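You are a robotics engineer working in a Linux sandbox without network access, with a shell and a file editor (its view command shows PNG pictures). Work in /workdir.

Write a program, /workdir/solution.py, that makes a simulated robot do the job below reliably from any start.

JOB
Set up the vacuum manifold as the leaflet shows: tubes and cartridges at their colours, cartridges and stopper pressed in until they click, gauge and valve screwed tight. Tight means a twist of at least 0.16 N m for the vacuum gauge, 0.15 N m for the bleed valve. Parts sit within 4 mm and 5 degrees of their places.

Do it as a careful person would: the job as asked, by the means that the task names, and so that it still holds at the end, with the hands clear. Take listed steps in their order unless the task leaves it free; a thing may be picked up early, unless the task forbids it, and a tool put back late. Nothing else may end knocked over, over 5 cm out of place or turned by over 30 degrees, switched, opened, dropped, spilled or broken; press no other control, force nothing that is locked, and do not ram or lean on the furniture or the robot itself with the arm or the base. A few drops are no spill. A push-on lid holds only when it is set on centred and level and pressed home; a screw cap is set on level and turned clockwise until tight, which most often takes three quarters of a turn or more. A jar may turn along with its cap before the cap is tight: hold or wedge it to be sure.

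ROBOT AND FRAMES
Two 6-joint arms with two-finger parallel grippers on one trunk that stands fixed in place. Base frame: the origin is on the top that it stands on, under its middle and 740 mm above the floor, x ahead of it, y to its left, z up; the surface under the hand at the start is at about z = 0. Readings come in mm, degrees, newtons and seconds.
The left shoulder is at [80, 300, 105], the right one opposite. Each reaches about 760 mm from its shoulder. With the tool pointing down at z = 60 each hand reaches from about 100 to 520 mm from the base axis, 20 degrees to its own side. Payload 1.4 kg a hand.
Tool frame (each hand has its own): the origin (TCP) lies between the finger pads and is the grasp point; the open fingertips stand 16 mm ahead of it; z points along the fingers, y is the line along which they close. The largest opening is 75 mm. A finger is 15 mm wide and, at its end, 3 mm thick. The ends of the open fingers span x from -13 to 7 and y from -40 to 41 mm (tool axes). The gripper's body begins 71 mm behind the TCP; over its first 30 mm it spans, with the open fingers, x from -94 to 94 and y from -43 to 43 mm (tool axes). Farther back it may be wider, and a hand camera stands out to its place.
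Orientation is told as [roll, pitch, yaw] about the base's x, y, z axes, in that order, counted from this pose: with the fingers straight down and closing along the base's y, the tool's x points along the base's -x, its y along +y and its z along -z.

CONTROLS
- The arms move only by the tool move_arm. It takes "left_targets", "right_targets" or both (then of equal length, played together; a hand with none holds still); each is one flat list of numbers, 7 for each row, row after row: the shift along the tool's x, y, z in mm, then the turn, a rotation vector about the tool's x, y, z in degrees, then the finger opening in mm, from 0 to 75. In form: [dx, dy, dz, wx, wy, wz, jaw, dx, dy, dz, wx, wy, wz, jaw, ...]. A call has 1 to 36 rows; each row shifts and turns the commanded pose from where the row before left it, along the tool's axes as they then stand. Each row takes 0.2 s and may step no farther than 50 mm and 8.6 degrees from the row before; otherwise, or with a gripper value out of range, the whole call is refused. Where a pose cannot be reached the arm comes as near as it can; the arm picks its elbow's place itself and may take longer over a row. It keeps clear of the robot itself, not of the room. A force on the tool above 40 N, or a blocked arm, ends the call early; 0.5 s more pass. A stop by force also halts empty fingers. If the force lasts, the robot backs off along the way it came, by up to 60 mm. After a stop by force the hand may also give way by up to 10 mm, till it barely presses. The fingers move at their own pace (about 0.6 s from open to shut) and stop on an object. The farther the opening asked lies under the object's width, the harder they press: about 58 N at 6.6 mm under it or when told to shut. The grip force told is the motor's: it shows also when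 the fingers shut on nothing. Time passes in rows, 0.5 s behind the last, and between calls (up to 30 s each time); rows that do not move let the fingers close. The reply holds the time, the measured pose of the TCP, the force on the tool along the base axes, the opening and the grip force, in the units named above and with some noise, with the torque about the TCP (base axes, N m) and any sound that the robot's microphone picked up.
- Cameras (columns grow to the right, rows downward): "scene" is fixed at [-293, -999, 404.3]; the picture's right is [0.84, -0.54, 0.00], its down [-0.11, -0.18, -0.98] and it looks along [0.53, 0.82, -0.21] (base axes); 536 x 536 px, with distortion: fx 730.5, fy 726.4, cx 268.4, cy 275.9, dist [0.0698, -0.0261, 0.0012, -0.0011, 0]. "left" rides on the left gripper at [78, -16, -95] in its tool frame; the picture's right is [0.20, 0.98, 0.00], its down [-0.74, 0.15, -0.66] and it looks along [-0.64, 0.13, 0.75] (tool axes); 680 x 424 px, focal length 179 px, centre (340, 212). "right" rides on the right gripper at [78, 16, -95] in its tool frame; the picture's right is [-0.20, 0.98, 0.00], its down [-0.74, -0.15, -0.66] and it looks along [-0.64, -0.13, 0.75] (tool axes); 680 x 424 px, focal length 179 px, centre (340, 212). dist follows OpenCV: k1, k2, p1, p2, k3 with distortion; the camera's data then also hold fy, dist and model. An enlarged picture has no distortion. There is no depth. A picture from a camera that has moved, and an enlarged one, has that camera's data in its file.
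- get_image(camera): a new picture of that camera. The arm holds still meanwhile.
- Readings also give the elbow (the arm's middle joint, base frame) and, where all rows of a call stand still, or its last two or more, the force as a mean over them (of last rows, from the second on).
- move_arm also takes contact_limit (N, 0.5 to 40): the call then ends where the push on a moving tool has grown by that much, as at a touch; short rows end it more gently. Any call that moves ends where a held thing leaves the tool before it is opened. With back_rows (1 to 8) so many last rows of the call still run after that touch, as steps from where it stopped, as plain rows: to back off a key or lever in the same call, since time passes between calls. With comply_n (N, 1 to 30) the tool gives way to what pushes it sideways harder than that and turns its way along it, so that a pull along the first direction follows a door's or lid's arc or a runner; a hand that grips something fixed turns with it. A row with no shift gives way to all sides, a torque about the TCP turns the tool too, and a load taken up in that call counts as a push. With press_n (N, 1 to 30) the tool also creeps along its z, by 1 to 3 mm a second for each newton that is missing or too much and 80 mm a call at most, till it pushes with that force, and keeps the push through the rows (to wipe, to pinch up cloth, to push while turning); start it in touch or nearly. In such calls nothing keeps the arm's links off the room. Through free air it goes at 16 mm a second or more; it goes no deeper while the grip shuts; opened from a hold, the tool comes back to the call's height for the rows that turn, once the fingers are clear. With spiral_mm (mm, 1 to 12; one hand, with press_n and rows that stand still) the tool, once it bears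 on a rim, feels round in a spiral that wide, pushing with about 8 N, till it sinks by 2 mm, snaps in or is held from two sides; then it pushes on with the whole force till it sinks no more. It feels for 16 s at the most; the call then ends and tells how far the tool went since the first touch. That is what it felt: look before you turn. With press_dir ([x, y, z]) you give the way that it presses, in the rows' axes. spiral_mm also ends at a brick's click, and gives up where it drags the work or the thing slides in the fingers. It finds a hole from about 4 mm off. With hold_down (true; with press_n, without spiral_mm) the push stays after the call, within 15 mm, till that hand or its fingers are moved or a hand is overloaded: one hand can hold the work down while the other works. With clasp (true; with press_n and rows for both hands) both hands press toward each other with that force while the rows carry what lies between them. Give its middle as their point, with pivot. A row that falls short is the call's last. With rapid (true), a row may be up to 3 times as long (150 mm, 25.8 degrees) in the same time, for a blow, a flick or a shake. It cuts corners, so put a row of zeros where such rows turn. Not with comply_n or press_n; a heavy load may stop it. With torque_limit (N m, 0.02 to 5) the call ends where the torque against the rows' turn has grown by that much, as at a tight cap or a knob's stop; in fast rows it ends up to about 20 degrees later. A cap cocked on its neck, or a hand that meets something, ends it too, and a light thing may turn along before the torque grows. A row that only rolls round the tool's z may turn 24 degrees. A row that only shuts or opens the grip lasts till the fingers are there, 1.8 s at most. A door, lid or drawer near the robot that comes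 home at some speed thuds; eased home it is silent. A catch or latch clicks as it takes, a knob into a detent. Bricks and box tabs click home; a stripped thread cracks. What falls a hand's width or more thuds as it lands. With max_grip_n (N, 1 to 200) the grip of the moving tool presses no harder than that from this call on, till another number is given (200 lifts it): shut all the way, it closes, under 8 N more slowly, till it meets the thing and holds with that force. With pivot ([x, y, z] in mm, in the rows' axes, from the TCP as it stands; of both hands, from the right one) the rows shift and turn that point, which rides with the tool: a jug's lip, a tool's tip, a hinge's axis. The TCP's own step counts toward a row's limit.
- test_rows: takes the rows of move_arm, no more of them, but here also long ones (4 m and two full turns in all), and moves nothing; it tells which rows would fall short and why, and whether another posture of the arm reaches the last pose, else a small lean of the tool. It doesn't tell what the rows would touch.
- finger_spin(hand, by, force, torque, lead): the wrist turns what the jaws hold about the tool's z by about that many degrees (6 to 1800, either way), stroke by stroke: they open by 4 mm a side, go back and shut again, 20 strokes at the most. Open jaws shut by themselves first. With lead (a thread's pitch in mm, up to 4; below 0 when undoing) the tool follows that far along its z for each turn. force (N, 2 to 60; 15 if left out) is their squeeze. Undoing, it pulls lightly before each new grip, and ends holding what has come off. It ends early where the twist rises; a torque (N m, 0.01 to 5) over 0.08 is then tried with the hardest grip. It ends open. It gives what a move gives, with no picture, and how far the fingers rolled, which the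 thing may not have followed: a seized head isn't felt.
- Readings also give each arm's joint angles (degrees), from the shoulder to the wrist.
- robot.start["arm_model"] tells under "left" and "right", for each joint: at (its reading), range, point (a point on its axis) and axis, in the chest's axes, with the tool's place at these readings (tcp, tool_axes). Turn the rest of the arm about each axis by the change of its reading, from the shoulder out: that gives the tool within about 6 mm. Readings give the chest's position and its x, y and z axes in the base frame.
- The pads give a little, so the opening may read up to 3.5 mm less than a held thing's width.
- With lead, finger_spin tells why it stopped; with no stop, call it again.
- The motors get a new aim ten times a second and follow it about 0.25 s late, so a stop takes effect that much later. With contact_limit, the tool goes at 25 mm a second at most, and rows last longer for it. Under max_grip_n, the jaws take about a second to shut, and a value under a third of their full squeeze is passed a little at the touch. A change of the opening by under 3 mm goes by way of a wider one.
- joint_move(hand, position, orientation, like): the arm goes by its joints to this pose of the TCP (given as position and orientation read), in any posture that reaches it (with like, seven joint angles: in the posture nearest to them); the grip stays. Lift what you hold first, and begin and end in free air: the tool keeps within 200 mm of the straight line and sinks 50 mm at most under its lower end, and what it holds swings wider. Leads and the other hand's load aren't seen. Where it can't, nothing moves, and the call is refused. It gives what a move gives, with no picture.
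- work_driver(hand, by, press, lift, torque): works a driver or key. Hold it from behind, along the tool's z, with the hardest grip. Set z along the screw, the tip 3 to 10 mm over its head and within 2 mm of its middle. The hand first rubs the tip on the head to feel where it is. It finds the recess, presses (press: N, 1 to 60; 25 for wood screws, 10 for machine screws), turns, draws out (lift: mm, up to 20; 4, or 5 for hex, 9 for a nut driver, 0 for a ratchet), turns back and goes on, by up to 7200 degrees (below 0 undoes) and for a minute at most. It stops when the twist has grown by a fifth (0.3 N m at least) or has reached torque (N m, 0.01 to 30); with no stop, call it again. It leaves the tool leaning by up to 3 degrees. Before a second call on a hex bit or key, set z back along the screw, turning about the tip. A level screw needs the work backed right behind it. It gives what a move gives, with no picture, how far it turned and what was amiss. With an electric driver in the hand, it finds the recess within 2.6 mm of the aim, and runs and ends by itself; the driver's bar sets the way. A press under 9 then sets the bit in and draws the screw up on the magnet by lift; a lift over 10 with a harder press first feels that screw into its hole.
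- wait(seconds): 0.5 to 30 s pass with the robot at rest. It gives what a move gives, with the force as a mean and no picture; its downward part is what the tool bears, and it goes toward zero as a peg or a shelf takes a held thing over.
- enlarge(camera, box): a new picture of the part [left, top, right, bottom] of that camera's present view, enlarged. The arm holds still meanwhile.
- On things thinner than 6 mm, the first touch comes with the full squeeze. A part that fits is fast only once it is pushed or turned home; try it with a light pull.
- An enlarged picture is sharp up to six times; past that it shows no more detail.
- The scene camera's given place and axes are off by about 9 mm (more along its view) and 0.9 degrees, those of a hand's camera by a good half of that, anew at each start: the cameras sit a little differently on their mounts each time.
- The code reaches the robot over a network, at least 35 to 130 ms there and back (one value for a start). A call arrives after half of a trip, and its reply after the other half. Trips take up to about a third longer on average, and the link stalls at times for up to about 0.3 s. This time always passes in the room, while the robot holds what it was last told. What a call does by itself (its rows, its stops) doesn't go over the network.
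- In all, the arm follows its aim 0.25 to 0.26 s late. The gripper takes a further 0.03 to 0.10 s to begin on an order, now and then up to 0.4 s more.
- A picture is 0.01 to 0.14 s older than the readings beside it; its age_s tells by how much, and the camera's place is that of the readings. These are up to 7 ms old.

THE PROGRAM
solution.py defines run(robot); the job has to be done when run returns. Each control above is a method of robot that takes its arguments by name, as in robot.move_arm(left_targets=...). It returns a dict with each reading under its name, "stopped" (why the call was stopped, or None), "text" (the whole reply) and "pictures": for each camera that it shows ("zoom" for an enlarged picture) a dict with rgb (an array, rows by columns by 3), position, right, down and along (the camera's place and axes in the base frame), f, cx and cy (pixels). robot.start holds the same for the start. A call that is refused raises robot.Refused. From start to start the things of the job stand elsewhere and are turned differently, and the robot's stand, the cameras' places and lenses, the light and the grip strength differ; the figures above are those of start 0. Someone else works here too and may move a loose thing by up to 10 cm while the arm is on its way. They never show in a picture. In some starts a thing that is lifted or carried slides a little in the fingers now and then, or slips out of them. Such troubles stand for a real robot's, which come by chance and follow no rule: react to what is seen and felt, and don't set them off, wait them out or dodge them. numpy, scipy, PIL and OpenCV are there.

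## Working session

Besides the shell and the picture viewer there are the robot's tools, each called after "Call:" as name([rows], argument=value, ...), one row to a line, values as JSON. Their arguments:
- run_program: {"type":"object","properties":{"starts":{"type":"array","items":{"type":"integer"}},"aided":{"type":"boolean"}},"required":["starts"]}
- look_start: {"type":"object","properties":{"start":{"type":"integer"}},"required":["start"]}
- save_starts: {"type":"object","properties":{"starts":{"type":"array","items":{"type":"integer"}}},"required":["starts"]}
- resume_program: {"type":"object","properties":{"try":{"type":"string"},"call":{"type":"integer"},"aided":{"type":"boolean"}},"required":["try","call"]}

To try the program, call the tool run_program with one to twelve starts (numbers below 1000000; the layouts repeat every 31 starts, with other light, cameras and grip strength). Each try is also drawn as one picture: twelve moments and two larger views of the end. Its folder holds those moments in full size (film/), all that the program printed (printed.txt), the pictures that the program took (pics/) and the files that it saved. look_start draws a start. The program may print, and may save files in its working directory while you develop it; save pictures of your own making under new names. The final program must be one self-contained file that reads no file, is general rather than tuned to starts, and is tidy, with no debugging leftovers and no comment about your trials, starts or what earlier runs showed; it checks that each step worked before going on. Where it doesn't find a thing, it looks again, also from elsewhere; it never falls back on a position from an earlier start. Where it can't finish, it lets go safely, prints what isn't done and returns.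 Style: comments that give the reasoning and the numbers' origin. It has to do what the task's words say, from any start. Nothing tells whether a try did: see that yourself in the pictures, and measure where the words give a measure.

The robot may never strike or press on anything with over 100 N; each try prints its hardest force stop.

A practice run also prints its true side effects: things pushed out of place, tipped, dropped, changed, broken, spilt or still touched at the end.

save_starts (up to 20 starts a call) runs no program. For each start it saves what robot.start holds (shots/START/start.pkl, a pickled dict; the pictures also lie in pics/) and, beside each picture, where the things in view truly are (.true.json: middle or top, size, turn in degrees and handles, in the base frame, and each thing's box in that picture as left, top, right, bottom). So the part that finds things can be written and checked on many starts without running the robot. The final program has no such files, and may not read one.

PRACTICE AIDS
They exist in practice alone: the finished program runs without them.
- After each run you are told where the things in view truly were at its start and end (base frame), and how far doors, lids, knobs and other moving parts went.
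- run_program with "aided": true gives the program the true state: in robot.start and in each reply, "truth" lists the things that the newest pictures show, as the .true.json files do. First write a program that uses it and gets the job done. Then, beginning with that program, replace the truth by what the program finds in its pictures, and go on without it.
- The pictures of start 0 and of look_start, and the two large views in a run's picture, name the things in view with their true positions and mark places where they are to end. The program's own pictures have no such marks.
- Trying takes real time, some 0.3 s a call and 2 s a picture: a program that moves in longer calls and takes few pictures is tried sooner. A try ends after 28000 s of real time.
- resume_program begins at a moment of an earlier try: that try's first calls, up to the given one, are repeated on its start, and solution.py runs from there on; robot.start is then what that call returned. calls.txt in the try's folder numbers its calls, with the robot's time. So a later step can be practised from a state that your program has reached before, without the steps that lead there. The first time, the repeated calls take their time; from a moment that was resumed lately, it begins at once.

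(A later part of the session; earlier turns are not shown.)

```bash
cd /workdir; cat src/b_vision.py
```

```text
# ---------------------------------------------------------------------------------------------
# Pictures and the fitting of outlines

COLOURS = ("red", "yellow", "green", "blue", "purple")  # from left to right in the leaflet

# Hue, its tolerance and the least saturation of each paint. The table has the blue bands' hue
# at less than half their saturation.
PAINTS = {"red": (0, 11, 0.45), "orange": (22, 9, 0.45), "yellow": (42, 13, 0.5), "green": (137, 30, 0.35),
          "blue": (219, 14, 0.6), "purple": (272, 24, 0.35)}


class Shot:
    """A picture, white-balanced, with its camera and the layers that are derived from it."""

    def __init__(self, picture, gains):
        self.rgb, self.gains, self.f = picture["rgb"], gains, picture["f"]
        self.centre = vec(picture["cx"], picture["cy"]) - 0.5
        self.size = vec(*self.rgb.shape[1::-1])
        u, _, v = np.linalg.svd(np.array([picture["right"], picture["down"], picture["along"]]).T)
        self.read = frame(u @ v, picture["position"])
        self.cam = self.read
        self.screens = []  # convex solids, in the camera's frame, that hide what lies behind them
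        self.cache = {}

    def pixels(self, local):
        return self.centre + self.f * local[..., :2] / np.maximum(local[..., 2:], 1)

    def project(self, points):
        return self.pixels(put(inv(self.cam), points))

    def inside(self, uv, border=0):
        return (uv >= border).all(-1) & (uv < self.size - 1 - border).all(-1)

    def sees(self, points, border=0):
        local = put(inv(self.cam), points)
        return (local[:, 2] > 20) & self.inside(self.pixels(local), border) & ~hidden(
            local, np.zeros(3), self.screens, -1.0)

    def on_plane(self, uv, z):
        """Where the sight lines through the pixels meet the height z."""
        flat = (np.asarray(uv, float) - self.centre) / self.f
        rays = np.concatenate([flat, np.ones_like(flat[..., :1])], -1) @ self.cam[:3, :3].T
        return self.cam[:3, 3] + rays * (z - self.cam[2, 3]) / np.minimum(rays[..., 2:], -1e-3)

    def sample(self, layer, uv):
        ij = np.clip(np.rint(uv), 0, self.size - 1).astype(int)
        return layer[ij[..., 1], ij[..., 0]]

    def cached(self, key, make):
        if key not in self.cache:
            self.cache[key] = make()
        return self.cache[key]

    @property
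    def image(self):
        return self.cached("image", lambda: cv2.GaussianBlur(self.rgb * self.gains.astype("f"), (0, 0), 0.7))

    @property
    def hsv(self):
        return self.cached("hsv", lambda: cv2.cvtColor(self.image + 4, cv2.COLOR_RGB2HSV))

    @property
    def shade(self):
        """Brightness relative to the table nearby, which takes out exposure and broad shadows."""
        def make():
            grey = self.image.mean(2) + 4
            table = self.mask("table")[::8, ::8].astype("f")
            total = cv2.GaussianBlur(table * grey[::8, ::8], (0, 0), 5) + 0.02 * np.median(grey)
            return grey / cv2.resize(total / (cv2.GaussianBlur(table, (0, 0), 5) + 0.02), grey.shape[::-1])
        return self.cached("shade", make)

    def mask(self, paint):
        def make():
            hue, saturation = self.hsv[..., 0], self.hsv[..., 1]
            if paint in PAINTS:
                middle, width, least = PAINTS[paint]
                return (abs(wrap(hue - middle)) < width) & (saturation > least) & (self.hsv[..., 2] > 40)
            if paint == "table":
                return (abs(hue - 210) < 22) & (saturation > 0.13) & (saturation < 0.58) & (self.hsv[..., 2] > 45)
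            if paint == "white":
                return (saturation < 0.17) & (self.shade > 1.12)
            return (saturation < 0.36) & (self.shade < 0.62)
        return self.cached(paint, make)

    def layer(self, name):
        """What edges are sought in. For ribbed parts it is a matte, in which the ribs vanish."""
        def make():
            if name == "brass":
                red, blue = self.image[..., 0], self.image[..., 2]
                matte = 300 * np.clip((red - blue) / (red + blue + 12) + 0.05, 0, 0.4)
            else:
                matte = 300 * np.clip(self.shade - 0.5, 0, 0.4)
            return np.repeat(matte[..., None], 3, 2).astype("f")
        return self.image if name == "rgb" else self.cached(name, make)

    def edge_maps(self, name, step, faint=0.06):
        """Edge evidence (0..1) in eight directions, at every step-th pixel."""
        def make():
            small = cv2.resize(cv2.GaussianBlur(self.layer(name), (0, 0), 0.4 * step), None,
                               fx=1 / step, fy=1 / step, interpolation=cv2.INTER_AREA)
            gx, gy = (cv2.Sobel(np.log(small + 25), -1, a, 1 - a, scale=0.25) for a in (1, 0))
            xx, yy, xy = (gx * gx).mean(2), (gy * gy).mean(2), (gx * gy).mean(2)
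            energy = xx + yy + 1e-12
            strength, maps = energy / (energy + faint ** 2), []
            for a in np.arange(8) * np.pi / 4:
                m = strength * np.maximum(((xx - yy) * math.cos(a) + 2 * xy * math.sin(a)) / energy, 0) ** 2
                maps.append(0.5 * cv2.dilate(m, np.ones((3, 3), "u1")) + 0.5 * cv2.GaussianBlur(m, (0, 0), 0.8))
            return np.array(maps)
        return self.cached((name, step, faint), make)

    def blobs(self, paint, least):
        """Centres and areas of the patches of a paint."""
        _, _, stats, centres = cv2.connectedComponentsWithStats(self.mask(paint).astype("u1"))
        keep = 1 + np.flatnonzero(stats[1:, 4] >= least)
        return centres[keep], stats[keep, 4]


class Model:
    """A thing's shape, built from boxes and cones: edges to fit, paints to check, room that it takes."""

    def __init__(self, gap, layer="rgb", faint=2.0):
        self.gap, self.layer, self.faint = gap, layer, faint
        self.points, self.tangents, self.cones = [], [], []
        self.pieces, self.solids = [], []  # corners of each convex piece; planes of the opaque ones
        self.bulk = []  # (frame, half sizes, corner radius) of each piece, for clearances
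        self.paints = []  # (points, paint)

    def line(self, a, b, trim=0.8):
        a, b = vec(*a), vec(*b)
        length = norm(b - a)
        trim = min(trim, length / 4)
        steps = np.linspace(trim, length - trim, max(2, int(length / self.gap)))
        self.points.append(a + steps[:, None] * unit(b - a))
        self.tangents.append(np.tile(unit(b - a), (len(steps), 1)))

    def rectangle(self, x, y, z, length, width, trim=2.0):
        ends = [(x + a * length / 2, y + b * width / 2, z) for a, b in ((-1, -1), (1, -1), (1, 1), (-1, 1))]
        for a, b in zip(ends, ends[1:] + ends[:1]):
            self.line(a, b, trim)

    def ring(self, place, z, radius):
        a = np.linspace(0, 2 * np.pi, max(10, int(6.3 * radius / self.gap)), endpoint=False)
        self.points.append(put(place, np.c_[radius * np.cos(a), radius * np.sin(a), 0 * a + z]))
        self.tangents.append(np.c_[-np.sin(a), np.cos(a), 0 * a] @ place[:3, :3].T)

    def piece(self, points, opaque):
        self.pieces.append(points)
        if opaque:
            self.solids.append(hull(points))

    def box(self, lo, hi, edges=True, opaque=True):
        lo, hi, ends = vec(*lo), vec(*hi), corners(lo, hi)
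        self.piece(ends, opaque)
        self.bulk.append((slide((lo + hi) / 2), (hi - lo) / 2, 0.0))
        for i, k in itertools.product(range(8), (1, 2, 4)):
            if edges and not i & k and norm(ends[i] - ends[i | k]) > 5:
                self.line(ends[i], ends[i | k], 2)

    def cone(self, z0, z1, r0, r1=None, rims=(1, 1), place=EYE, opaque=True, paint=None):
        r1 = r0 if r1 is None else r1
        self.cones.append((place, z0, z1, r0, r1))
        a = np.arange(12) * np.pi / 6
        self.piece(put(place, np.vstack([np.c_[r * np.cos(a), r * np.sin(a), 0 * a + z]
                                         for r, z in ((r0, z0), (r1, z1))])), opaque)
        radius = max(r0, r1)
        self.bulk.append((place @ slide(0, 0, (z0 + z1) / 2), vec(radius, radius, (z1 - z0) / 2), radius))
        for drawn, z, r in zip(rims, (z0, z1), (r0, r1)):
            if drawn:
                self.ring(place, z, r)
        if paint:
            spots = [(x * r0 * 0.6, y * r0 * 0.6, z) for x, y in ((0, 0), (1, 0), (-1, 0), (0, 1), (0, -1))
                     for z in np.linspace(z0, z1, 6)[1:-1]]
            self.paints.append((put(place, spots), paint))

    def edges(self, eye):
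        """The edge points seen from the eye and their directions, with the cones' silhouettes."""
        points, tangents = list(self.points), list(self.tangents)
        for place, z0, z1, r0, r1 in self.cones:
            e, slope = put(inv(place), eye), (r1 - r0) / (z1 - z0)
            cosine = (r0 + slope * (e[2] - z0)) / math.hypot(e[0], e[1])
            if abs(cosine) < 1:
                count = max(2, int((z1 - z0) / self.gap))
                z = z0 + (z1 - z0) * (np.arange(count) + 0.5) / count
                for a in math.atan2(e[1], e[0]) + vec(1, -1) * math.acos(cosine):
                    out = vec(math.cos(a), math.sin(a), 0)
                    points.append(put(place, np.outer(r0 + slope * (z - z0), out) + np.outer(z, Z)))
                    tangents.append(np.tile(place[:3, :3] @ unit(slope * out + Z), (count, 1)))
        points, tangents = np.vstack(points), np.vstack(tangents)
        seen = ~hidden(points, eye, self.solids)
        return points[seen], tangents[seen]


def outline(model, shot, pose):
    """The model's visible edge points: in its own frame, in pixels, and their normals in the picture."""
    local = inv(shot.cam) @ pose
    points, tangents = model.edges(inv(local)[:3, 3])
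    ahead = put(local, points)
    uv = shot.pixels(ahead)
    along = shot.pixels(ahead + 0.1 * tangents @ local[:3, :3].T) - uv
    keep = (ahead[:, 2] > 20) & shot.inside(uv, 3) & (norm(along, axis=1) * ahead[:, 2] > 0.02 * shot.f)
    keep[keep] = ~hidden(ahead[keep], np.zeros(3), shot.screens, -1.0)
    along = unit(along[keep])
    return points[keep], uv[keep], np.c_[along[:, 1], -along[:, 0]]


def snap(image, uv, normals, reach):
    """For each point, the offset along its normal of the best edge within reach px, and its strength."""
    step = 0.5 if reach < 5 else 1.0
    offsets, across = np.arange(-reach - 2, reach + 2.01, step), np.c_[-normals[:, 1], normals[:, 0]]
    profile = 0
    for side in (-1.5, 0, 1.5):
        at = ((uv + side * across)[:, None] + offsets[:, None] * normals[:, None]).astype("f")
        profile = profile + cv2.remap(image, at[..., 0], at[..., 1], cv2.INTER_LINEAR,
                                      borderMode=cv2.BORDER_REPLICATE) / 3
    k = int(1 / step)
    slope, offsets = norm(profile[:, 2 * k:] - profile[:, :-2 * k], axis=2) / 3.46, offsets[k:-k]
    peak = (slope[:, 1:-1] >= slope[:, 2:]) & (slope[:, 1:-1] > slope[:, :-2])
    score = np.where(peak, np.sqrt(slope[:, 1:-1]) * np.exp(-(offsets[1:-1] / reach) ** 2), 0)
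    best, rows = score.argmax(1) + 1, np.arange(len(uv))
    a, b, c = slope[rows, best - 1], slope[rows, best], slope[rows, best + 1]
    fine = np.clip(0.5 * (a - c) / np.minimum(a - 2 * b + c, -1e-6), -0.5, 0.5)
    return offsets[best] + step * fine, np.where(score.max(1) > 0, b, 0)


def shifted(model, shot, pose, reach, step=2):
    """(score, pose) after the shift across the picture, within reach px, that best meets the edges."""
    points, uv, normals = outline(model, shot, pose)
    if len(points) < 10:
        return 0.0, pose
    k = int(reach / step) + 1
    maps = np.pad(shot.edge_maps(model.layer, step), ((0, 0), (k + 1, k + 1), (k + 1, k + 1)))
    directions = np.rint(np.arctan2(normals[:, 1], normals[:, 0]) * 8 / np.pi).astype(int) % 8
    total = np.zeros((2 * k + 1, 2 * k + 1), "f")
    for d, (u, v) in zip(directions, np.rint((uv + 0.5) / step - 0.5).astype(int) + 1):
        total += maps[d, v:v + 2 * k + 1, u:u + 2 * k + 1]
    v, u = np.unravel_index(total.argmax(), total.shape)
    depth = np.median(put(inv(shot.cam) @ pose, points)[:, 2])
    return total.max() / len(points), slide(shot.cam[:3, :3] @ vec(u - k, v - k, 0) * step * depth / shot.f) @ pose


class Fit:
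    """A fitted pose, the share of its edge points that meet an edge, their number, and its information."""

    def __init__(self, pose, good=0.0, count=0, information=None):
        self.pose, self.good, self.count, self.information = pose, good, count, information


def refine(model, shots, pose, prior, spread, axes=None, reaches=(8, 6, 4, 3, 2, 2)):
    """Robust least-squares fit of the outline to the pictures.

    The pose is drawn toward prior, with the given spread along and about the frame axes.
    """
    carry = adjoint(inv(prior if axes is None else axes) @ prior) / spread[:, None]
    stiffness = carry.T @ carry
    for reach in reaches:
        rows, gaps, strengths = [], [], []
        for shot in shots:
            points, uv, normals = outline(model, shot, pose)
            if len(points):
                gap, strength = snap(shot.layer(model.layer), uv, normals, reach)
                local = inv(shot.cam) @ pose
                p = put(local, points)
                pull = (np.c_[normals, -(normals * p[:, :2]).sum(1) / p[:, 2]] * shot.f / p[:, 2:]) @ local[:3, :3]
                rows.append(np.c_[pull, np.cross(points, pull)])
                gaps.append(gap)
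                strengths.append(strength)
        if sum(map(len, gaps)) < 10:
            return Fit(pose)
        rows, gaps, strengths = np.vstack(rows), np.concatenate(gaps), np.concatenate(strengths)
        trust = strengths ** 2 / (strengths ** 2 + 4 * model.faint ** 2) / max(1, 0.15 * reach ** 2)
        x, away = np.zeros(6), log6(inv(prior) @ pose)
        for scale in reach * vec(1, 0.6, 0.35, 0.25):
            weighted = rows.T * trust / (1 + ((gaps - rows @ x) / scale) ** 2) ** 2
            information = weighted @ rows + stiffness
            x = np.linalg.solve(information, weighted @ gaps - stiffness @ away)
        pose = pose @ exp6(x)
    met = (abs(gaps - rows @ x) < 1) & (strengths > model.faint)
    return Fit(pose, met.mean(), len(met), information)


def paint_score(model, shot, poses):
    """For each pose, how well the visible spots of the model show their paints (0..1)."""
    scores, weights = [], []
    for points, paint in model.paints:
        world = put(poses, points)
        seen = shot.sees(world.reshape(-1, 3)).reshape(world.shape[:-1])
        scores.append((shot.sample(shot.mask(paint), shot.project(world)) & seen).mean(-1))
        weights.append(seen.mean(-1))
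    return np.sum(scores, 0) / np.maximum(np.sum(weights, 0), 0.5 * len(weights))
```

```bash
cd /workdir; cat src/c_parts.py src/d_calib.py
```

```text
# ---------------------------------------------------------------------------------------------
# The things of the job. All sizes were measured on the parts, from enlarged pictures.
# Large things have their origin under their middle, x along their length and the labels at -y.
# Slim parts have it at the tip that goes in first, with z up their axis.

PORTS = vec(-85, -51, -17, 17, 51, 85)  # x of the lid's ports; the rack's holes lie under the first five
PORT_Y = -19.0
TANK_TOP, TANK_FLOOR = 124.0, 6.0
LID_LIP, LID_TOP = 6.0, 18.0
RACK_TOP, RACK_FLOOR = 61.5, 2.5
BLOCK_TOP, STAND_TOP, STAND_FLOOR = 24.0, 36.0, 4.0
STAND_HOLES = vec(-88, -44, 0, 44, 88)
GAUGE_HOLE, VALVE_HOLE = (-76, 24), (76, 24)


def rack_model():
    m = Model(2.5)
    m.box((-100, -41, RACK_TOP - 2.5), (100, 41, RACK_TOP))
    m.box((-97, -41, 16), (97, 41, 18.5), edges=False)
    for lo, hi in ((-100, -97), (97, 100)):
        m.box((lo, -41, 0), (hi, 41, RACK_TOP - 2.5), edges=False)
    for x, y in itertools.product((-100, 100), (-41, 41)):
        m.line((x, y, 0), (x, y, RACK_TOP), 3)
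    m.cone(RACK_TOP, 104.4, 8.65, rims=(1, 1), place=slide(0, 14, 0))
    m.marks = [((x, -34.25, RACK_TOP), colour) for x, colour in zip(PORTS, COLOURS)]
    for x in PORTS[:5]:
        m.ring(slide(x, PORT_Y, 0), RACK_TOP, 8.6)
        m.rectangle(x, -34.25, RACK_TOP, 21.3, 8.4)
    m.bulk = [(slide(0, 0, RACK_TOP / 2), vec(100, 41, RACK_TOP / 2), 0.0), m.bulk[-1]]
    return m


def lid_model():
    m = Model(3.0)
    m.box((-114, -54, LID_LIP), (114, 54, LID_TOP))
    m.box((-25.3, 8.5, LID_TOP), (25.3, 21.5, 43), edges=False)
    m.gap = 1.6
    for x, y, radius in [(x, PORT_Y, 3.3) for x in PORTS] + [GAUGE_HOLE + (5.25,), VALVE_HOLE + (4.2,)]:
        m.ring(slide(x, y, 0), LID_TOP, radius)
    m.gap = 2.2
    m.marks = [((x, -45.1, LID_TOP), colour) for x, colour in zip(PORTS, COLOURS)]
    for x in PORTS[:5]:
        m.rectangle(x, -45.1, LID_TOP, 21.5, 9.3)
    return m


def tank_model():
    """Of the clear tank only the outer edges of its rim and foot show, and those faintly."""
    m = Model(3.0, faint=0.5)
    for z in (0, TANK_TOP):
        m.rectangle(0, 0, z, 220, 100, trim=10)
    for s in (1, -1):
        m.box((-110, s * 47 - 3, 0), (110, s * 47 + 3, TANK_TOP), edges=False, opaque=False)
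        m.box((s * 107 - 3, -50, 0), (s * 107 + 3, 50, TANK_TOP), edges=False, opaque=False)
    return m


def block_model():
    """The flat block in which gauge and valve come."""
    m = Model(3.0)
    m.box((-118, -48, 0), (118, 48, BLOCK_TOP))
    m.gap = 1.2
    m.marks = [((x, -28, BLOCK_TOP), "black") for x in range(-100, 101, 40)]
    for (x, y, z), _ in m.marks:
        m.ring(slide(x, y, 0), z, 3.5)
    m.holes = [(-45, 24.3), (45, 24.3)]
    return m


def stand_model():
    """The stand with the tubes in its back row and cartridges in its front row."""
    m = Model(3.0)
    m.box((-108, -44, 0), (108, 44, STAND_TOP))
    m.gap = 1.8
    for x, y in itertools.product(STAND_HOLES, (-24, 24)):
        m.ring(slide(x, y, 0), STAND_TOP, 8.3)
    m.marks = [((x, 24, 88), None) for x in STAND_HOLES]  # the tubes' bands, in any order
    return m


def slim(m, length, rests, seeds):
    """rests: the ways in which the part lies, as (tip height, tilt, roll).

    seeds: (paint, z) of the patches by which it is first spotted.
    """
    m.length, m.seeds = length, seeds
    m.rests = [slide(0, 0, z) @ turn(Y, tilt) @ turn(Z, roll) for z, tilt, roll in rests]
    return m


def tube_model(colour):
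    m = Model(1.2)
    m.cone(1, 8, 4, 7.9, rims=(0, 0), opaque=False)
    m.cone(8, 74, 7.9, rims=(0, 0), opaque=False)
    m.cone(74, 94, 8.0, paint=colour)
    m.cone(94, 100, 7.9, rims=(0, 1), opaque=False)
    return slim(m, 100, [(8, 90, 0)], [(colour, 84)])


def cartridge_model(colour):
    m = Model(1.0)
    m.cone(0, 1.5, 1.5, 2.1, rims=(1, 0))
    m.cone(1.5, 8, 2.1, rims=(0, 0))
    m.cone(8, 11, 4.8, 7.75, rims=(1, 0))
    m.cone(11, 28, 7.75, rims=(0, 0), paint="white")
    m.cone(28, 48, 7.75, rims=(0, 0))
    m.cone(48, 70, 7.85, paint=colour)
    m.cone(70, 74, 7.75, rims=(0, 0))
    m.cone(74, 76, 10.4, rims=(1, 1))
    return slim(m, 76, [(7.3, 87.6, 0)], [(colour, 59)])


def stopcock_model():
    """The lever is on the -y end of the cross barrel."""
    m = Model(0.9)
    m.cone(0, 4.7, 1.7, 3.2, rims=(1, 0))
    m.cone(4.7, 19, 3.2, rims=(0, 1), paint="white")
    m.cone(19, 48, 6.52, rims=(1, 0), paint="white")
    m.cone(48, 49, 6.52, 5.5, rims=(0, 1))
    m.cone(-11, 11, 4.5, place=slide(0, 0, 30) @ turn(X, -90))
    m.box((-1.3, -11, 22.5), (1.3, -7.2, 42), edges=False)
    m.paints.append((np.array([(0, -9.3, z) for z in (23.5, 36, 37.5, 39, 40.5)]), "orange"))
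    return slim(m, 49, [(6.5, 90, roll) for roll in (-10, 10, 170, 190)], [("white", 30)])


def stopper_model():
    m = Model(0.9, layer="dark")
    m.cone(0, 4.7, 1.7, 3.2, rims=(1, 0))
    m.cone(4.7, 19, 3.2, rims=(0, 0), paint="black")
    m.cone(19, 42, 7.7, paint="black")
    return slim(m, 42, [(7.7, 90, 0)], [("black", 28)])


def valve_model():
    m = Model(1.0, layer="brass")
    m.cone(0, 1.8, 3.0, 3.9, rims=(1, 0))
    m.cone(1.8, 10, 3.9, rims=(0, 0))
    m.cone(10, 25, 7.0, rims=(1, 0), paint="yellow")
    m.cone(25, 42, 12.9, paint="yellow")
    m.cone(42, 61.5, 4.3, rims=(0, 1), paint="yellow")
    return slim(m, 61.5, [(12.9, 90, 0)], [("yellow", 32)])


def gauge_model():
    m = Model(1.2)
    m.cone(0, 1.8, 4.0, 4.95, rims=(1, 0))
    m.cone(1.8, 10, 4.95, rims=(0, 0))
    m.cone(10, 30, 7.6, rims=(0, 0))
    m.cone(30, 32, 19, 21, rims=(1, 1))
    m.cone(32, 52, 21, rims=(0, 1))
    m.cone(52, 54, 21, 19, rims=(0, 1))
    return slim(m, 54, [(21, 90, 0), (54, 180, 0)], [("black", 42)])


def finger_model(side):
    """Outline of the fully open fingers, in the frame of the nominal camera."""
    m, back = Model(0.8), inv(nominal_camera(side))
    for s in (1, -1):
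        inner = [(5, 0, 16.5), (-4, 0, 16.5)], [(-8.5, 0, 13), (-19.4, 0, 0), (-26.7, 0, -11), (-34.8, 0, -22)]
        outer = [(7, 2.5, 12), (6.8, 6.55, -10)], [(7.6, 8.3, -17), (8.1, 17.4, -40)]
        tip = [(6.3, 0.2, 15.5), (6.3, 2.2, 15.5)]
        for chain in (*inner, *outer, tip):
            m.gap = 0.25 if chain is tip else 0.8
            ends = put(back, [(x, s * (37.5 + y), z) for x, y, z in chain])
            for a, b in zip(ends, ends[1:]):
                m.line(a, b, 0.3)
    return m


# A finger is a wedge: at each z it reaches from x = 7 back to the given x, with the given thickness.
FINGER = [(16, -5, 2.7), (-5, -24, 6), (-14, -32, 7.5), (-22, -42, 11), (-30, -62, 15), (-38, -96, 19), (-56, -96, 22)]
PALM = (-96, -43, -100), (8, 43, -55)


def hand_pieces(opening):
    """Corners of the convex pieces that the gripper is made of, in the tool frame."""
    pieces = [np.array([(x, s * (opening / 2 + y), z) for z, back, thick in FINGER[a:b]
                        for x in (7, back) for y in (0, thick)], float)
              for s in (1, -1) for a, b in ((0, 3), (2, 5), (4, 7))]
    return pieces + [corners(*PALM), corners((-75, -30, -200), (-13, 30, -100))]
# ---------------------------------------------------------------------------------------------
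# Calibration. The readings come from the motors, so the cameras truly lie up to a centimetre and
# some degrees off. The error is modelled per arm as: an offset of each joint, a give of each
# joint under the arm's weight, a shift and tilt of the base and a shift and turn of the camera.

JOINT_OFFSETS, GIVE, BASE, MOUNT, ARM_TERMS = slice(0, 6), slice(6, 10), slice(10, 15), slice(15, 21), 21
# Expected values and spreads; the gives (degrees per N m, joints 2 to 5) were measured on the arm.
ARM_MEAN = np.r_[np.zeros(6), 0.05, 0.05, 0.26, 0.53, np.zeros(11)]
ARM_SPREAD = np.r_[1.5, 1.5, 1.5, 1.5, 1.5, 2.5, 0.03, 0.03, 0.06, 0.1, 6, 6, 5, np.radians([0.8, 0.8]),
                   sigmas(5, 5, 6, 0.5, 0.5, 0.5)]
# Mass (kg) of each link from the upper arm on, and its middle in the link's frame.
MASSES = [(1.47, (0, 0, 132)), (0.98, (122, 0, 30)), (0.47, (59, 0, 35)), (0.40, (15, 0, 0)), (0.75, (81, 0, -6))]
ARM_NOISE = sigmas(0.3, 0.3, 0.3, 0.05, 0.05, 0.05)  # what this model leaves unexplained at the camera


def weight_torques(side, frames):
    """Torque (N m) of the arm's weight about each joint."""
    torques = np.zeros(frames[0].shape[:-2] + (6,))
    for j, axis in enumerate(joint_axes(side)):
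        for k, (mass, middle) in enumerate(MASSES, 1):
            if k >= j:
                lever = put(frames[k], middle) - frames[j][..., :3, 3]
                torques[..., j] += mass * 9.81e-3 * (np.cross(lever, -Z) * (frames[j][..., :3, :3] @ axis)).sum(-1)
    return torques


def correction(side, terms, q, slopes=False):
    """The motion that takes the hand from where it is read to where it is.

    With slopes, also its derivatives by the first 15 terms, as small motions in the base frame.
    """
    frames = links(side, q)
    torques = weight_torques(side, frames)
    offsets = terms[JOINT_OFFSETS] + np.r_[0, terms[GIVE], 0] * torques
    offsets[..., 4:] += 0.06 * np.tanh(torques[..., 4:] / 0.03)  # backlash of the two small motors
    foot = slide(arm_base(side) * (1, 1, 0))
    base = foot @ exp6(np.r_[terms[BASE], 0]) @ inv(foot)
    true = [base @ f for f in links(side, q + offsets)]
    motion = true[6] @ inv(frames[6])
    if not slopes:
        return motion
    joints = np.stack([adjoint(f)[..., 3:] @ np.radians(a) for f, a in zip(true, joint_axes(side))], -1)
    standing = np.broadcast_to(adjoint(foot)[:, :5], joints.shape[:-1] + (5,))
    return motion, np.concatenate([joints, joints[..., 1:5] * torques[..., None, 1:5], standing], -1)


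class Calibration:
    """Least-squares estimate of both arms' errors and of where the landmarks stand."""

    def __init__(self):
        self.terms = {1: ARM_MEAN.copy(), -1: ARM_MEAN.copy()}
        self.places, self.heights, self.sightings = [], [], []

    def camera(self, side, q, read):
        terms = self.terms[side]
        return correction(side, terms, q) @ read @ exp6(terms[MOUNT])

    def landmark(self, pose, z):
        """Registers a thing that stands upright at about the height z; returns its number."""
        self.places.append(levelled(pose, z))
        self.heights.append(z)
        return len(self.places) - 1

    def add(self, shot, number, fit):
        seen = inv(shot.cam) @ fit.pose
        spread = adjoint(inv(seen)) * ARM_NOISE
        weight = np.linalg.inv(np.linalg.cholesky(np.linalg.inv(fit.information) + spread @ spread.T))
        self.sightings.append((shot.side, shot.q, shot.read, number, seen, weight))

    def solve(self, rounds=3):
        """Returns each sighting's remaining error in standard deviations. Large ones count less."""
        sides, qs, reads, numbers, seen, weights = map(np.array, zip(*self.sightings))
        count = 2 * ARM_TERMS + 4 * len(self.places)
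        errors = np.zeros(len(sides))
        for step in range(rounds):
            places = np.array(self.places)[numbers]
            rows, gaps = np.zeros((len(sides), 6, count)), np.zeros((len(sides), 6))
            for first, side in ((0, 1), (ARM_TERMS, -1)):
                mine = np.flatnonzero(sides == side)
                if len(mine):
                    motion, slopes = correction(side, self.terms[side], qs[mine], slopes=True)
                    camera = motion @ reads[mine] @ exp6(self.terms[side][MOUNT])
                    gaps[mine] = log6(inv(camera @ seen[mine]) @ places[mine])
                    rows[mine, :, first:first + ARM_TERMS] = adjoint(inv(places[mine])) @ np.concatenate(
                        [slopes, adjoint(camera)], -1)
            for k, axis in enumerate((0, 1, 2, 5)):
                rows[np.arange(len(sides)), axis, 2 * ARM_TERMS + 4 * numbers + k] = -1
            rows, gaps = (weights @ rows).reshape(-1, count), (weights @ gaps[..., None]).ravel()
            # A landmark is free on the table; its height is known to about half a millimetre.
            spread = np.r_[ARM_SPREAD, ARM_SPREAD, np.tile((100, 100, 0.5, 1), len(self.places))]
            away = np.concatenate([self.terms[1] - ARM_MEAN, self.terms[-1] - ARM_MEAN]
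                                  + [(0, 0, p[2, 3] - z, 0) for p, z in zip(self.places, self.heights)])
            for _ in range(3):
                trusted = rows.T * np.repeat(1 / (1 + (errors / 5) ** 2), 6)
                x = np.linalg.solve(trusted @ rows + np.diag(spread ** -2), trusted @ gaps - away / spread ** 2)
                errors = norm((gaps - rows @ x).reshape(-1, 6), axis=1)
            self.terms[1] += x[:ARM_TERMS]
            self.terms[-1] += x[ARM_TERMS:2 * ARM_TERMS]
            for i, (dx, dy, dz, spin) in enumerate(x[2 * ARM_TERMS:].reshape(-1, 4)):
                self.places[i] = self.places[i] @ upright(dx, dy, dz, math.degrees(spin))
        return errors
```

```bash
cd /workdir; cat src/e_room.py src/f_arm.py
```

```text
# ---------------------------------------------------------------------------------------------
# What is in the way, and paths around it

FAR = 40.0  # clearances beyond this are not told apart
CELL = 6.0  # of the map of the table
GRID = np.stack(np.meshgrid(np.arange(-120, 850, CELL), np.arange(-900, 1250, CELL), indexing="ij"), -1)
LEVELS = vec(0, 10, 20, 32, 45, 60, 80, 100, 130, 165, 200, 240, 280, 330)

# The arm as balls (link, centre, radius); link 6 is the tool.
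ARM_BALLS = ([(1, (0, 0, z), 36) for z in (110, 160, 210)] + [(2, (0, 0, 0), 44), (2, (40, 0, 50), 40)]
             + [(2, (x, 0, 60), 31) for x in (90, 130, 170, 210)] + [(3, (0, 0, 0), 38), (3, (70, 0, 40), 40)])
HAND_BALLS = ([((x, y, z), 15) for x in (-82, -56, -30, -5) for y in (-29, 0, 29) for z in (-69, -88)]
              + [((-44, 0, z), 33) for z in (-115, -142, -170)])


class Thing:
    def __init__(self, kind, model, pose, colour=None):
        self.kind, self.model, self.pose, self.colour = kind, model, pose, colour
        self.name = f"{colour} {kind}" if colour else kind
        self.landmark = None  # its number in the calibration, while it stands still
        self.seat = None  # the thing in which it stands, and how deep
        self.depth = 0.0
        self.done = False

    def bulk(self):
        return [(self.pose @ place, half, radius) for place, half, radius in self.model.bulk]


def shell(model):
    """Points all over a model, for its clearance while it is carried."""
    points = []
    for place, half, radius in model.bulk:
        if radius:
            a = np.arange(8) * np.pi / 4
            around = np.c_[np.cos(a), np.sin(a)] * radius
        else:
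            xs, ys = (np.linspace(-h, h, 2 + int(h / 11)) for h in half[:2])
            around = [(x, y) for x in xs for y in ys if abs(x) == half[0] or abs(y) == half[1]]
        points.append(put(place, [(x, y, z) for x, y in around
                                  for z in np.linspace(-half[2], half[2], 2 + int(half[2] / 10))]))
    return np.vstack(points)


def hand_balls(side, opening):
    """The hand as points with radii, in the tool frame; the fingers are sampled finely."""
    zs, backs, thicks = np.array(FINGER[::-1], float).T
    balls = list(HAND_BALLS)
    for z, s in itertools.product((16, 10, 3, -5, -14, -22, -30, -38, -52), (1, -1)):
        back, thick = np.interp(z, zs, backs), np.interp(z, zs, thicks)
        for x in np.linspace(7, back, min(6, 2 + int((7 - back) / 9))):
            balls += [((x, s * (opening / 2 + y), z), 0) for y in ((0, thick) if x in (7, back) else (thick,))]
    lens = vec(81, -16.5 * side, -106)
    balls += [(lens, 19)] + [(lens + t * (vec(-10, 0, -120) - lens), 10) for t in (0.3, 0.55, 0.8)]
    return np.array([b[0] for b in balls], float), np.array([b[1] for b in balls], float)


def arm_bulk(side, q, opening):
    """An arm as an obstacle."""
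    frames = links(side, q)
    boxes = [(1, (-38, -38, -30), (38, 38, 300)), (2, (-40, -38, -40), (270, 38, 95)),
             (3, (-35, -36, -36), (112, 36, 80)), (6, *PALM), (6, (-77, -33, -200), (-11, 33, -100)),
             (6, (-10, -16.5 * side - 16, -126), (98, -16.5 * side + 16, -90))]
    for s, ((z1, _, _), (z0, back, thick)) in itertools.product((1, -1), zip(FINGER, FINGER[1:])):
        y0, y1 = sorted((s * opening / 2, s * (opening / 2 + thick)))
        boxes.append((6, (back, y0, z0), (7, y1, z1)))
    return [(frames[k] @ slide((vec(*lo) + hi) / 2), (vec(*hi) - lo) / 2, 0.0) for k, lo, hi in boxes]


# The arms' columns and the camera mast between them.
TRUNK = [(slide(66, y, 75), vec(48, 48, 75), 48.0) for y in (300, -300)] + [(slide(-10, 0, 300), vec(62, 62, 300), 62.0)]


def bulk_distance(points, radii, bulk):
    """Distance from each ball to the nearest of the rounded boxes, up to FAR."""
    out = np.full(len(points), FAR)
    columns = np.ascontiguousarray(points.T)
    lo, hi, pad = columns.min(1), columns.max(1), FAR / 2 + radii.max()
    for place, half, radius in bulk:
        middle, extent = place[:3, 3], abs(place[:3, :3]) @ half + pad
        if (middle + extent < lo).any() or (middle - extent > hi).any():
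            continue
        near = np.flatnonzero(abs(columns[1] - middle[1]) < extent[1])
        near = near[(abs(columns[0, near] - middle[0]) < extent[0]) & (abs(columns[2, near] - middle[2]) < extent[2])]
        x, y, z = (abs((points[near] - middle) @ place[:3, :3]) - half + (radius, radius, 0)).T
        flat = np.hypot(np.maximum(x, 0), np.maximum(y, 0)) + np.minimum(np.maximum(x, y), 0) - radius
        gap = np.hypot(np.maximum(flat, 0), np.maximum(z, 0)) + np.minimum(np.maximum(flat, z), 0)
        out[near] = np.minimum(out[near], gap - radii[near])
    return out


def silhouette(shot, pieces, grow):
    """Mask of where convex pieces (corners in the base frame) appear in a picture."""
    mask = np.zeros(shot.rgb.shape[:2], "u1")
    for piece in pieces:
        local = put(inv(shot.cam), piece)
        front, behind = local[local[:, 2] > 15], local[local[:, 2] <= 15]
        if len(front):
            t = (front[:, None, 2:] - 15) / (front[:, None, 2:] - behind[:, 2:])
            cut = (front[:, None] + t * (behind - front[:, None])).reshape(-1, 3)
            cv2.fillConvexPoly(mask, cv2.convexHull(np.rint(shot.pixels(np.vstack([front, cut]))).astype("i")), 1)
    return cv2.dilate(mask, np.ones((2 * grow + 1,) * 2, "u1")) > 0


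class Room:
    """The known things, the walls, and a map of whatever else stands on the table."""

    def __init__(self):
        self.things = []
        self.floor = np.zeros(GRID.shape[:2], bool)  # where the bare table has been seen
        self.walls = self.clutter = None
        self.heights = np.zeros(GRID.shape[:2])

    def of_kind(self, kind, colour=None):
        return [t for t in self.things if t.kind == kind and colour in (None, t.colour)]

    def one(self, kind):
        return next(iter(self.of_kind(kind)), None)

    def chart(self, shots):
        """Carves the map: a place is free if the table is seen through it from anywhere.

        It is taken if it shows something unknown in every picture that has it in view.
        """
        cells = GRID.reshape(-1, 2)
        free, taken = np.zeros((2, len(LEVELS), len(cells)), "u1")
        known = [put(t.pose, p) for t in self.things if t.kind != "tank" for p in t.model.pieces]
        for shot in shots:
            table = cv2.erode(shot.mask("table").astype("u1"), np.ones((3, 3), "u1")) > 0
            covered = shot.robot | silhouette(shot, known, int(2 + shot.f / 90))
            state = np.where(covered, 0, np.where(table, 1, 2)).astype("u1")
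            back = inv(shot.cam).astype("f")
            flat = cells.astype("f") @ back[:3, :2].T + back[:3, 3]
            for k, z in enumerate(LEVELS):
                local = flat + z * back[:3, 2]
                uv = shot.pixels(local)
                seen = np.flatnonzero(shot.inside(uv) & (local[:, 2] > 20) & (local[:, 2] < 750)
                                      & (norm(local, axis=1) < 3.5 * (shot.cam[2, 3] - z)))
                shown = shot.sample(state, uv[seen])
                free[k, seen] += shown == 1
                taken[k, seen] += shown == 2
            shot.cache.clear()
        free, taken = free.reshape((-1,) + GRID.shape[:2]), taken.reshape((-1,) + GRID.shape[:2])
        self.floor = ndimage.binary_opening((free[0] > 0) & (free[0] >= taken[0]), iterations=2)
        # The walls lie beyond the table; behind its front edge, where the robot stands, is open air.
        home = [(-450, -440), (-450, 440), (430, -440), (430, 440)]
        self.walls = hull(np.vstack([cv2.convexHull(GRID[self.floor].astype("f"))[:, 0], home]))
        solid = (free == 0) & (taken > 0)
        solid[0] = (taken[0] > free[0]) & (GRID[..., 0] > 130)
        solid[4:] |= (free[4:] == 0) & solid[3]
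        self.heights = np.r_[0, LEVELS[1:], 400][np.cumprod(solid, 0).sum(0)]
        self.heights = ndimage.grey_opening(self.heights, 2)
        self.fill_clutter()

    def fill_clutter(self):
        """Distance to the clutter from each voxel. Stubs under 25 mm next to known things are their shadows."""
        points = np.c_[GRID.reshape(-1, 2), np.full(GRID[..., 0].size, 6.0)]
        gap = bulk_distance(points, np.zeros(len(points)), [b for t in self.things for b in t.bulk()])
        gap = gap.reshape(self.heights.shape)
        self.heights[(gap < 9) | ((gap < 20) & (self.heights < 25))] = 0
        empty = np.arange(CELL / 2, 400, CELL) > self.heights[..., None]
        self.clutter = np.minimum(np.stack([ndimage.distance_transform_edt(e) * CELL if not e.all() else e * 99.0
                                            for e in np.moveaxis(empty, 2, 0)], 2), 99).astype("f")
        for k in range(1, self.clutter.shape[2]):
            self.clutter[..., k] = np.minimum(self.clutter[..., k], self.clutter[..., k - 1] + 0.8 * CELL)

    def distance(self, points, radii, ignore=(), extra=()):
        """Clearance of each ball. The flat table is known best, so it counts as 2 mm farther."""
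        bulk = [b for t in self.things if t not in ignore for b in t.bulk()] + list(extra)
        out = np.minimum(bulk_distance(points, radii, bulk), points[:, 2] - radii + 2)
        if self.walls is not None:
            index = np.rint((points - (*GRID[0, 0], CELL / 2)) / CELL).astype(int)
            gap = self.clutter[tuple(np.clip(index, 0, np.array(self.clutter.shape) - 1).T)] - CELL / 2
            out = np.minimum(out, gap - radii)
            outer = np.flatnonzero((abs(points[:, 1]) > 350) | (points[:, 0] > 350))
            gap = -(points[outer, :2] @ self.walls[:, :2].T + self.walls[:, 2]).max(1)
            out[outer] = np.minimum(out[outer], gap - radii[outer])
        return out
# ---------------------------------------------------------------------------------------------
# An arm: its readings, its pictures and its moves

PARK = vec(-10, -30, 95, 70, 90, 0)  # drawn in and high, over the robot's own foot
JOINT_REACH = vec(6, 6, 6, 4.5, 3.5, 2.5)  # about how many mm the hand moves for a degree of each joint
ROOMY = 20.0  # clearance on the way: the arm trails its command and cuts corners by about 10 mm


class Trouble(Exception):
    """A step did not go as it should."""


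class Arm:
    def __init__(self, robot, name, room, calibration):
        self.robot, self.name, self.room, self.calibration = robot, name, room, calibration
        self.side, self.other = (1 if name == "left" else -1), None
        self.take(robot.start)
        self.command, self.bias, self.jaw = self.read, EYE, min(75.0, self.width)
        self.held, self.grip = None, None  # the thing in the hand, and its pose in the tool frame
        self.eye = nominal_camera(self.side)  # the camera's pose in the frame of the fingers
        self.random = np.random.default_rng(0)
        picture = robot.start["pictures"][name]
        # The gripper's grey body fills the bottom of each picture and tells the camera's colour cast.
        grey = picture["rgb"][340:415, 305:375].reshape(-1, 3).mean(0) + 1
        self.gains = grey.mean() / grey
        self.mount = inv(self.read) @ Shot(picture, self.gains).read

    def take(self, reply):
        angles = Rotation.from_euler("xyz", reply[self.name + "_orientation"], degrees=True)
        self.read = frame(angles.as_matrix(), reply[self.name + "_position"]) @ TOOL_DOWN
        self.q = np.delete(reply[self.name + "_joint angles"], 2)
        self.width = reply[self.name + "_width"]
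        self.force, self.torque = (np.array(reply[self.name + k]) for k in ("_contact_force", "_ft_torque"))

    @property
    def tip(self):
        """From the tool frame that the readings go by to that of the real fingers."""
        return self.mount @ exp6(self.calibration.terms[self.side][MOUNT]) @ inv(self.eye)

    @property
    def tool(self):
        """Where the fingers truly are."""
        return correction(self.side, self.calibration.terms[self.side], self.q) @ self.read @ self.tip

    def as_read(self, poses):
        """What the readings will be when the fingers are at these poses."""
        read = wanted = poses @ inv(self.tip)
        for _ in range(2):
            q = inverse(self.side, read)
            q = np.where(np.isnan(q), vec(0, 70, 16, 40, 90, 0), q)
            read = inv(correction(self.side, self.calibration.terms[self.side], q)) @ wanted
        return read

    # Pictures

    def develop(self, picture):
        shot = Shot(picture, self.gains)
        shot.side, shot.q = self.side, self.q
        shot.screens = [hull(put(inv(self.eye), piece)) for piece in hand_pieces(self.width)]
        shot.cam = self.calibration.camera(self.side, shot.q, shot.read)
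        self.log(shot, picture)  #dbg
        return shot

    def robot_mask(self, shot):
        """Where the robot itself shows in a picture."""
        bulk = TRUNK + arm_bulk(self.side, self.q, 0)[:2] + arm_bulk(-self.side, self.other.q, 0)[:6]
        pieces = [put(self.tool, piece) for piece in hand_pieces(self.width + 4)]
        pieces.append(put(self.tool, corners((-96, -50, -110), (14, 50, -50))))
        return silhouette(shot, pieces + [put(place, corners(-half, half)) for place, half, _ in bulk],
                          int(shot.f / 25))

    def picture(self, box=None):
        if box is None:
            return self.develop(self.robot.get_image(camera=self.name)["pictures"][self.name])
        return self.develop(self.robot.enlarge(camera=self.name, box=[int(v) for v in box])["pictures"]["zoom"])

    def pixels(self, points):
        """Where points fall in the plain picture, and which are in front of the camera."""
        local = put(inv(self.tool @ self.eye), points)
        return (340, 212) + 179.3 * local[:, :2] / np.maximum(local[:, 2:], 1), local[:, 2] > 20

    def zoom(self, points, slack=8.0):
        """The largest picture that holds the points with some mm of slack around them."""
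        points = np.asarray(points, float)
        uv, ahead = self.pixels((points[:, None] + slack * np.vstack([np.eye(3), -np.eye(3)])).reshape(-1, 3))
        uv = np.clip(uv[ahead] if ahead.any() else uv, 0, (680, 424))
        full = vec(680, 424)
        size = np.floor(full * np.clip((np.ptp(uv, axis=0) / full).max(), 1 / 6, 1))
        corner = np.clip(np.rint((uv.min(0) + uv.max(0) - size) / 2), 0, full - size)
        return self.picture([*corner, *(corner + size)])

    def find_fingers(self):
        """Measures where the camera sits relative to the open fingers. Returns whether it worked."""
        shot, model = self.picture((204, 127, 476, 297)), finger_model(self.side)
        shot.cam, shot.screens = EYE, []
        tries = sorted((shifted(model, shot, slide(0, 0, z), 55) for z in range(-18, 19, 3)), key=lambda t: -t[0])
        fit = max((refine(model, [shot], pose, EYE, sigmas(6, 6, 7, 0.2, 0.2, 0.3)) for _, pose in tries[:3]),
                  key=lambda f: f.good)
        print(self.name, "fingers", round(fit.good, 2), fit.pose[:3, 3].round(1))  #dbg
        if fit.good > 0.75:
            self.eye = nominal_camera(self.side) @ inv(fit.pose)
        return fit.good > 0.75

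    # Clearance and paths

    def clearance(self, poses, opening, load=None, ignore=(), q=None):
        """Least clearance of the arm at each tool pose, with load: points that it carries."""
        q = np.nan_to_num(inverse(self.side, poses)) if q is None else q
        frames = links(self.side, q)
        points, radii = hand_balls(self.side, opening)
        if load is not None:
            points, radii = np.vstack([points, load]), np.r_[radii, np.zeros(len(load))]
        hand = put(poses, points)
        own = bulk_distance((hand @ frames[1][:, :3, :3] + inv(frames[1])[:, None, :3, 3]).reshape(-1, 3),
                            np.tile(radii, len(q)), [(slide(0, 0, 140), vec(34, 34, 140), 34.0)])
        arm = np.stack([put(frames[k], centre) for k, centre, _ in ARM_BALLS], 1)
        radii = np.r_[radii, [r for _, _, r in ARM_BALLS]]
        extra = TRUNK + arm_bulk(-self.side, inverse(-self.side, self.other.tool), self.other.width)
        gaps = self.room.distance(np.concatenate([hand, arm], 1).reshape(-1, 3), np.tile(radii, len(q)),
                                  (self.held, *ignore), extra).reshape(len(q), -1)
        gaps[:, -len(ARM_BALLS)] += 2 * ROOMY  # the upper arm starts at its own column
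        return np.minimum(gaps.min(1), own.reshape(len(q), -1).min(1) + 5)

    def route(self, goal):
        """Joint angles of a clear way to the goal, by a search among raised and random postures."""
        start = inverse(self.side, self.tool)
        start = self.q if np.isnan(start).any() else start
        load = None if self.held is None else put(self.grip, shell(self.held.model))

        def room_at(q):
            poses = forward(self.side, q)
            gaps = self.clearance(poses, self.width, load, q=q)
            if self.held is not None and self.held.kind in ("rack", "lid"):  # carried about level
                gaps[(poses @ self.grip)[:, 2, 2] < 0.85] = -1
            return gaps

        def length(a, b):
            return norm((a - b) * JOINT_REACH, axis=-1)

        ends = room_at(np.array([start, goal]))

        def needed(q, roomy):
            return np.minimum(roomy, np.minimum(ends[0] - 1.5 + 0.12 * length(q, start),
                                                ends[1] - 1.5 + 0.12 * length(q, goal)))

        def clear(a, b, roomy):
            q = np.linspace(a, b, 3 + int(length(a, b) / 14))
            return (room_at(q) >= needed(q, roomy)).all()

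        if clear(start, goal, ROOMY):
            return np.array([start, goal])
        for roomy, count in ((ROOMY, 60), (ROOMY, 200), (0.6 * ROOMY, 300)):
            nodes = self.postures(start, goal, count)
            nodes = np.vstack([start, goal, nodes[room_at(nodes) >= needed(nodes, roomy)]])
            cost = length(nodes[:, None], nodes) + 40
            heap, reached, checks = [(0.0, 0.0, 0, 0)], {}, 0
            while heap and 1 not in reached and checks < 5 * count:
                _, spent, node, parent = heapq.heappop(heap)
                checks += node not in reached
                if node not in reached and (node == 0 or clear(nodes[parent], nodes[node], roomy)):
                    reached[node] = parent
                    for k in {1, *np.argsort(cost[node])[:25]} - set(reached):
                        heapq.heappush(heap, (spent + cost[node, k] + 1.6 * cost[k, 1] * (k != 1),
                                              spent + cost[node, k], k, node))
            if 1 in reached:
                path = [1]
                while path[-1]:
                    path.append(reached[path[-1]])
                return nodes[path[::-1]]
        raise Trouble(f"the {self.name} arm has no clear way")

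    def postures(self, start, goal, count):
        """Postures on the way between two, with the hand raised, drawn in and tilted by random amounts."""
        r = self.random.uniform(size=(6, 3 * count))
        share = np.clip(r[0] * 2 - 0.5, 0, 1)[:, None]
        poses = forward(self.side, start + share * (goal - start))
        out = unit((poses[:, :3, 3] - arm_base(self.side)) * (1, 1, 0))
        poses[:, :3, 3] += r[1, :, None] * (260 * r[2, :, None] * Z - 170 * (r[3, :, None] - 0.25) * out)
        tilt = np.cross(out, Z) * np.radians(55 * r[1] * (r[4] - 0.3))[:, None]
        poses[:, :3, :3] = Rotation.from_rotvec(tilt).as_matrix() @ poses[:, :3, :3]
        q = inverse(self.side, poses)
        q[r[5] < 0.15] = (PARK + self.random.normal(size=q.shape) * (35, 15, 15, 15, 25, 40))[r[5] < 0.15]
        return q[margin(q) > 4][:count]

    # Moves

    def send(self, commands, **options):
        """Plays commanded poses as rows. Returns the reply of the last call."""
        commands = np.asarray(commands)
        steps = log6(inv(np.concatenate([[self.command], commands[:-1]])) @ commands)
        rows = np.c_[steps[:, :3], np.degrees(steps[:, 3:]), np.full(len(steps), self.jaw)]
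        for first in range(0, len(rows), 36):
            reply = self.robot.move_arm(**{self.name + "_targets": rows[first:first + 36].ravel().tolist()}, **options)
            self.take(reply)
            self.other.take(reply)
            self.command = commands[:first + 36][-1]
            self.note(reply, options)  #dbg
            gap, twist = distance(self.command, self.read)
            if reply["stopped"] or "press_n" in options or gap > 25 or twist > 12:
                self.command, self.bias = self.read, EYE
                break
        if self.held is not None:
            self.held.pose = self.tool @ self.grip
        return reply

    def follow(self, poses, speed, still=0, **options):
        """Runs along closely spaced true poses at up to speed mm a row, easing in and out."""
        commands = np.concatenate([[self.command], self.as_read(poses) @ self.bias])
        gap, twist = distance(commands[:-1], commands[1:])
        course = np.r_[0, np.cumsum(np.maximum(gap / speed, twist / min(7.0, speed / 3)) + 1e-9)]
        marks = [0.0]
        while marks[-1] < course[-1]:
            ease = 0.35 + 0.6 * min(marks[-1], course[-1] - marks[-1]) if speed > 10 else 1
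            marks.append(marks[-1] + min(1, ease))
        at = np.interp(vec(*marks[1:]) * course[-1] / marks[-1], course, np.arange(len(course)))
        i = np.minimum(at.astype(int), len(commands) - 2)
        rows = commands[i] @ exp6(log6(inv(commands[i]) @ commands[i + 1]) * (at - i)[:, None])
        return self.send(list(rows) + [rows[-1]] * still, **options)

    def line(self, goal, speed=12.0, **options):
        """Straight to a true pose."""
        start = self.tool
        return self.follow(between(start, goal, 1 + int(distance(start, goal)[0] / 25)), speed, **options)

    def travel(self, goal):
        """To a true pose or to joint angles, around everything."""
        q = goal if goal.ndim == 1 else inverse(self.side, goal)
        if margin(q) < 0:
            raise Trouble(f"the {self.name} arm cannot reach there")
        for _ in range(3):
            path = self.route(q)
            self.bias = EYE
            dense = np.vstack([np.linspace(a, b, 2 + int(abs(a - b).max() / 2))[1:] for a, b in zip(path, path[1:])])
            reply = self.follow(forward(self.side, dense), 40.0)
            if not reply["stopped"] and distance(self.tool, forward(self.side, q))[0] < 20:
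                return
            if self.held is not None and self.width < 2:
                break
        raise Trouble(f"the {self.name} arm was stopped on its way: {reply['stopped']}")

    def settle(self, goal, tolerance=0.5, tries=3):
        """Friction leaves the tool about a millimetre off its command; this aims past the goal by as much."""
        for _ in range(tries):
            error = inv(self.tool) @ goal
            gap, twist = distance(EYE, error)
            if gap < tolerance and twist < 0.8 * tolerance:
                break
            if gap > 12:
                raise Trouble(f"the {self.name} hand does not get to its place")
            self.send(between(self.command, self.command @ error, 1 + int(max(gap / 6, twist / 4))))
            self.bias = inv(self.as_read(goal)) @ self.command

    def jaws(self, opening, **options):
        self.jaw = float(np.clip(opening, 0, 75))
        return self.send([self.command] * 3, **options)
```

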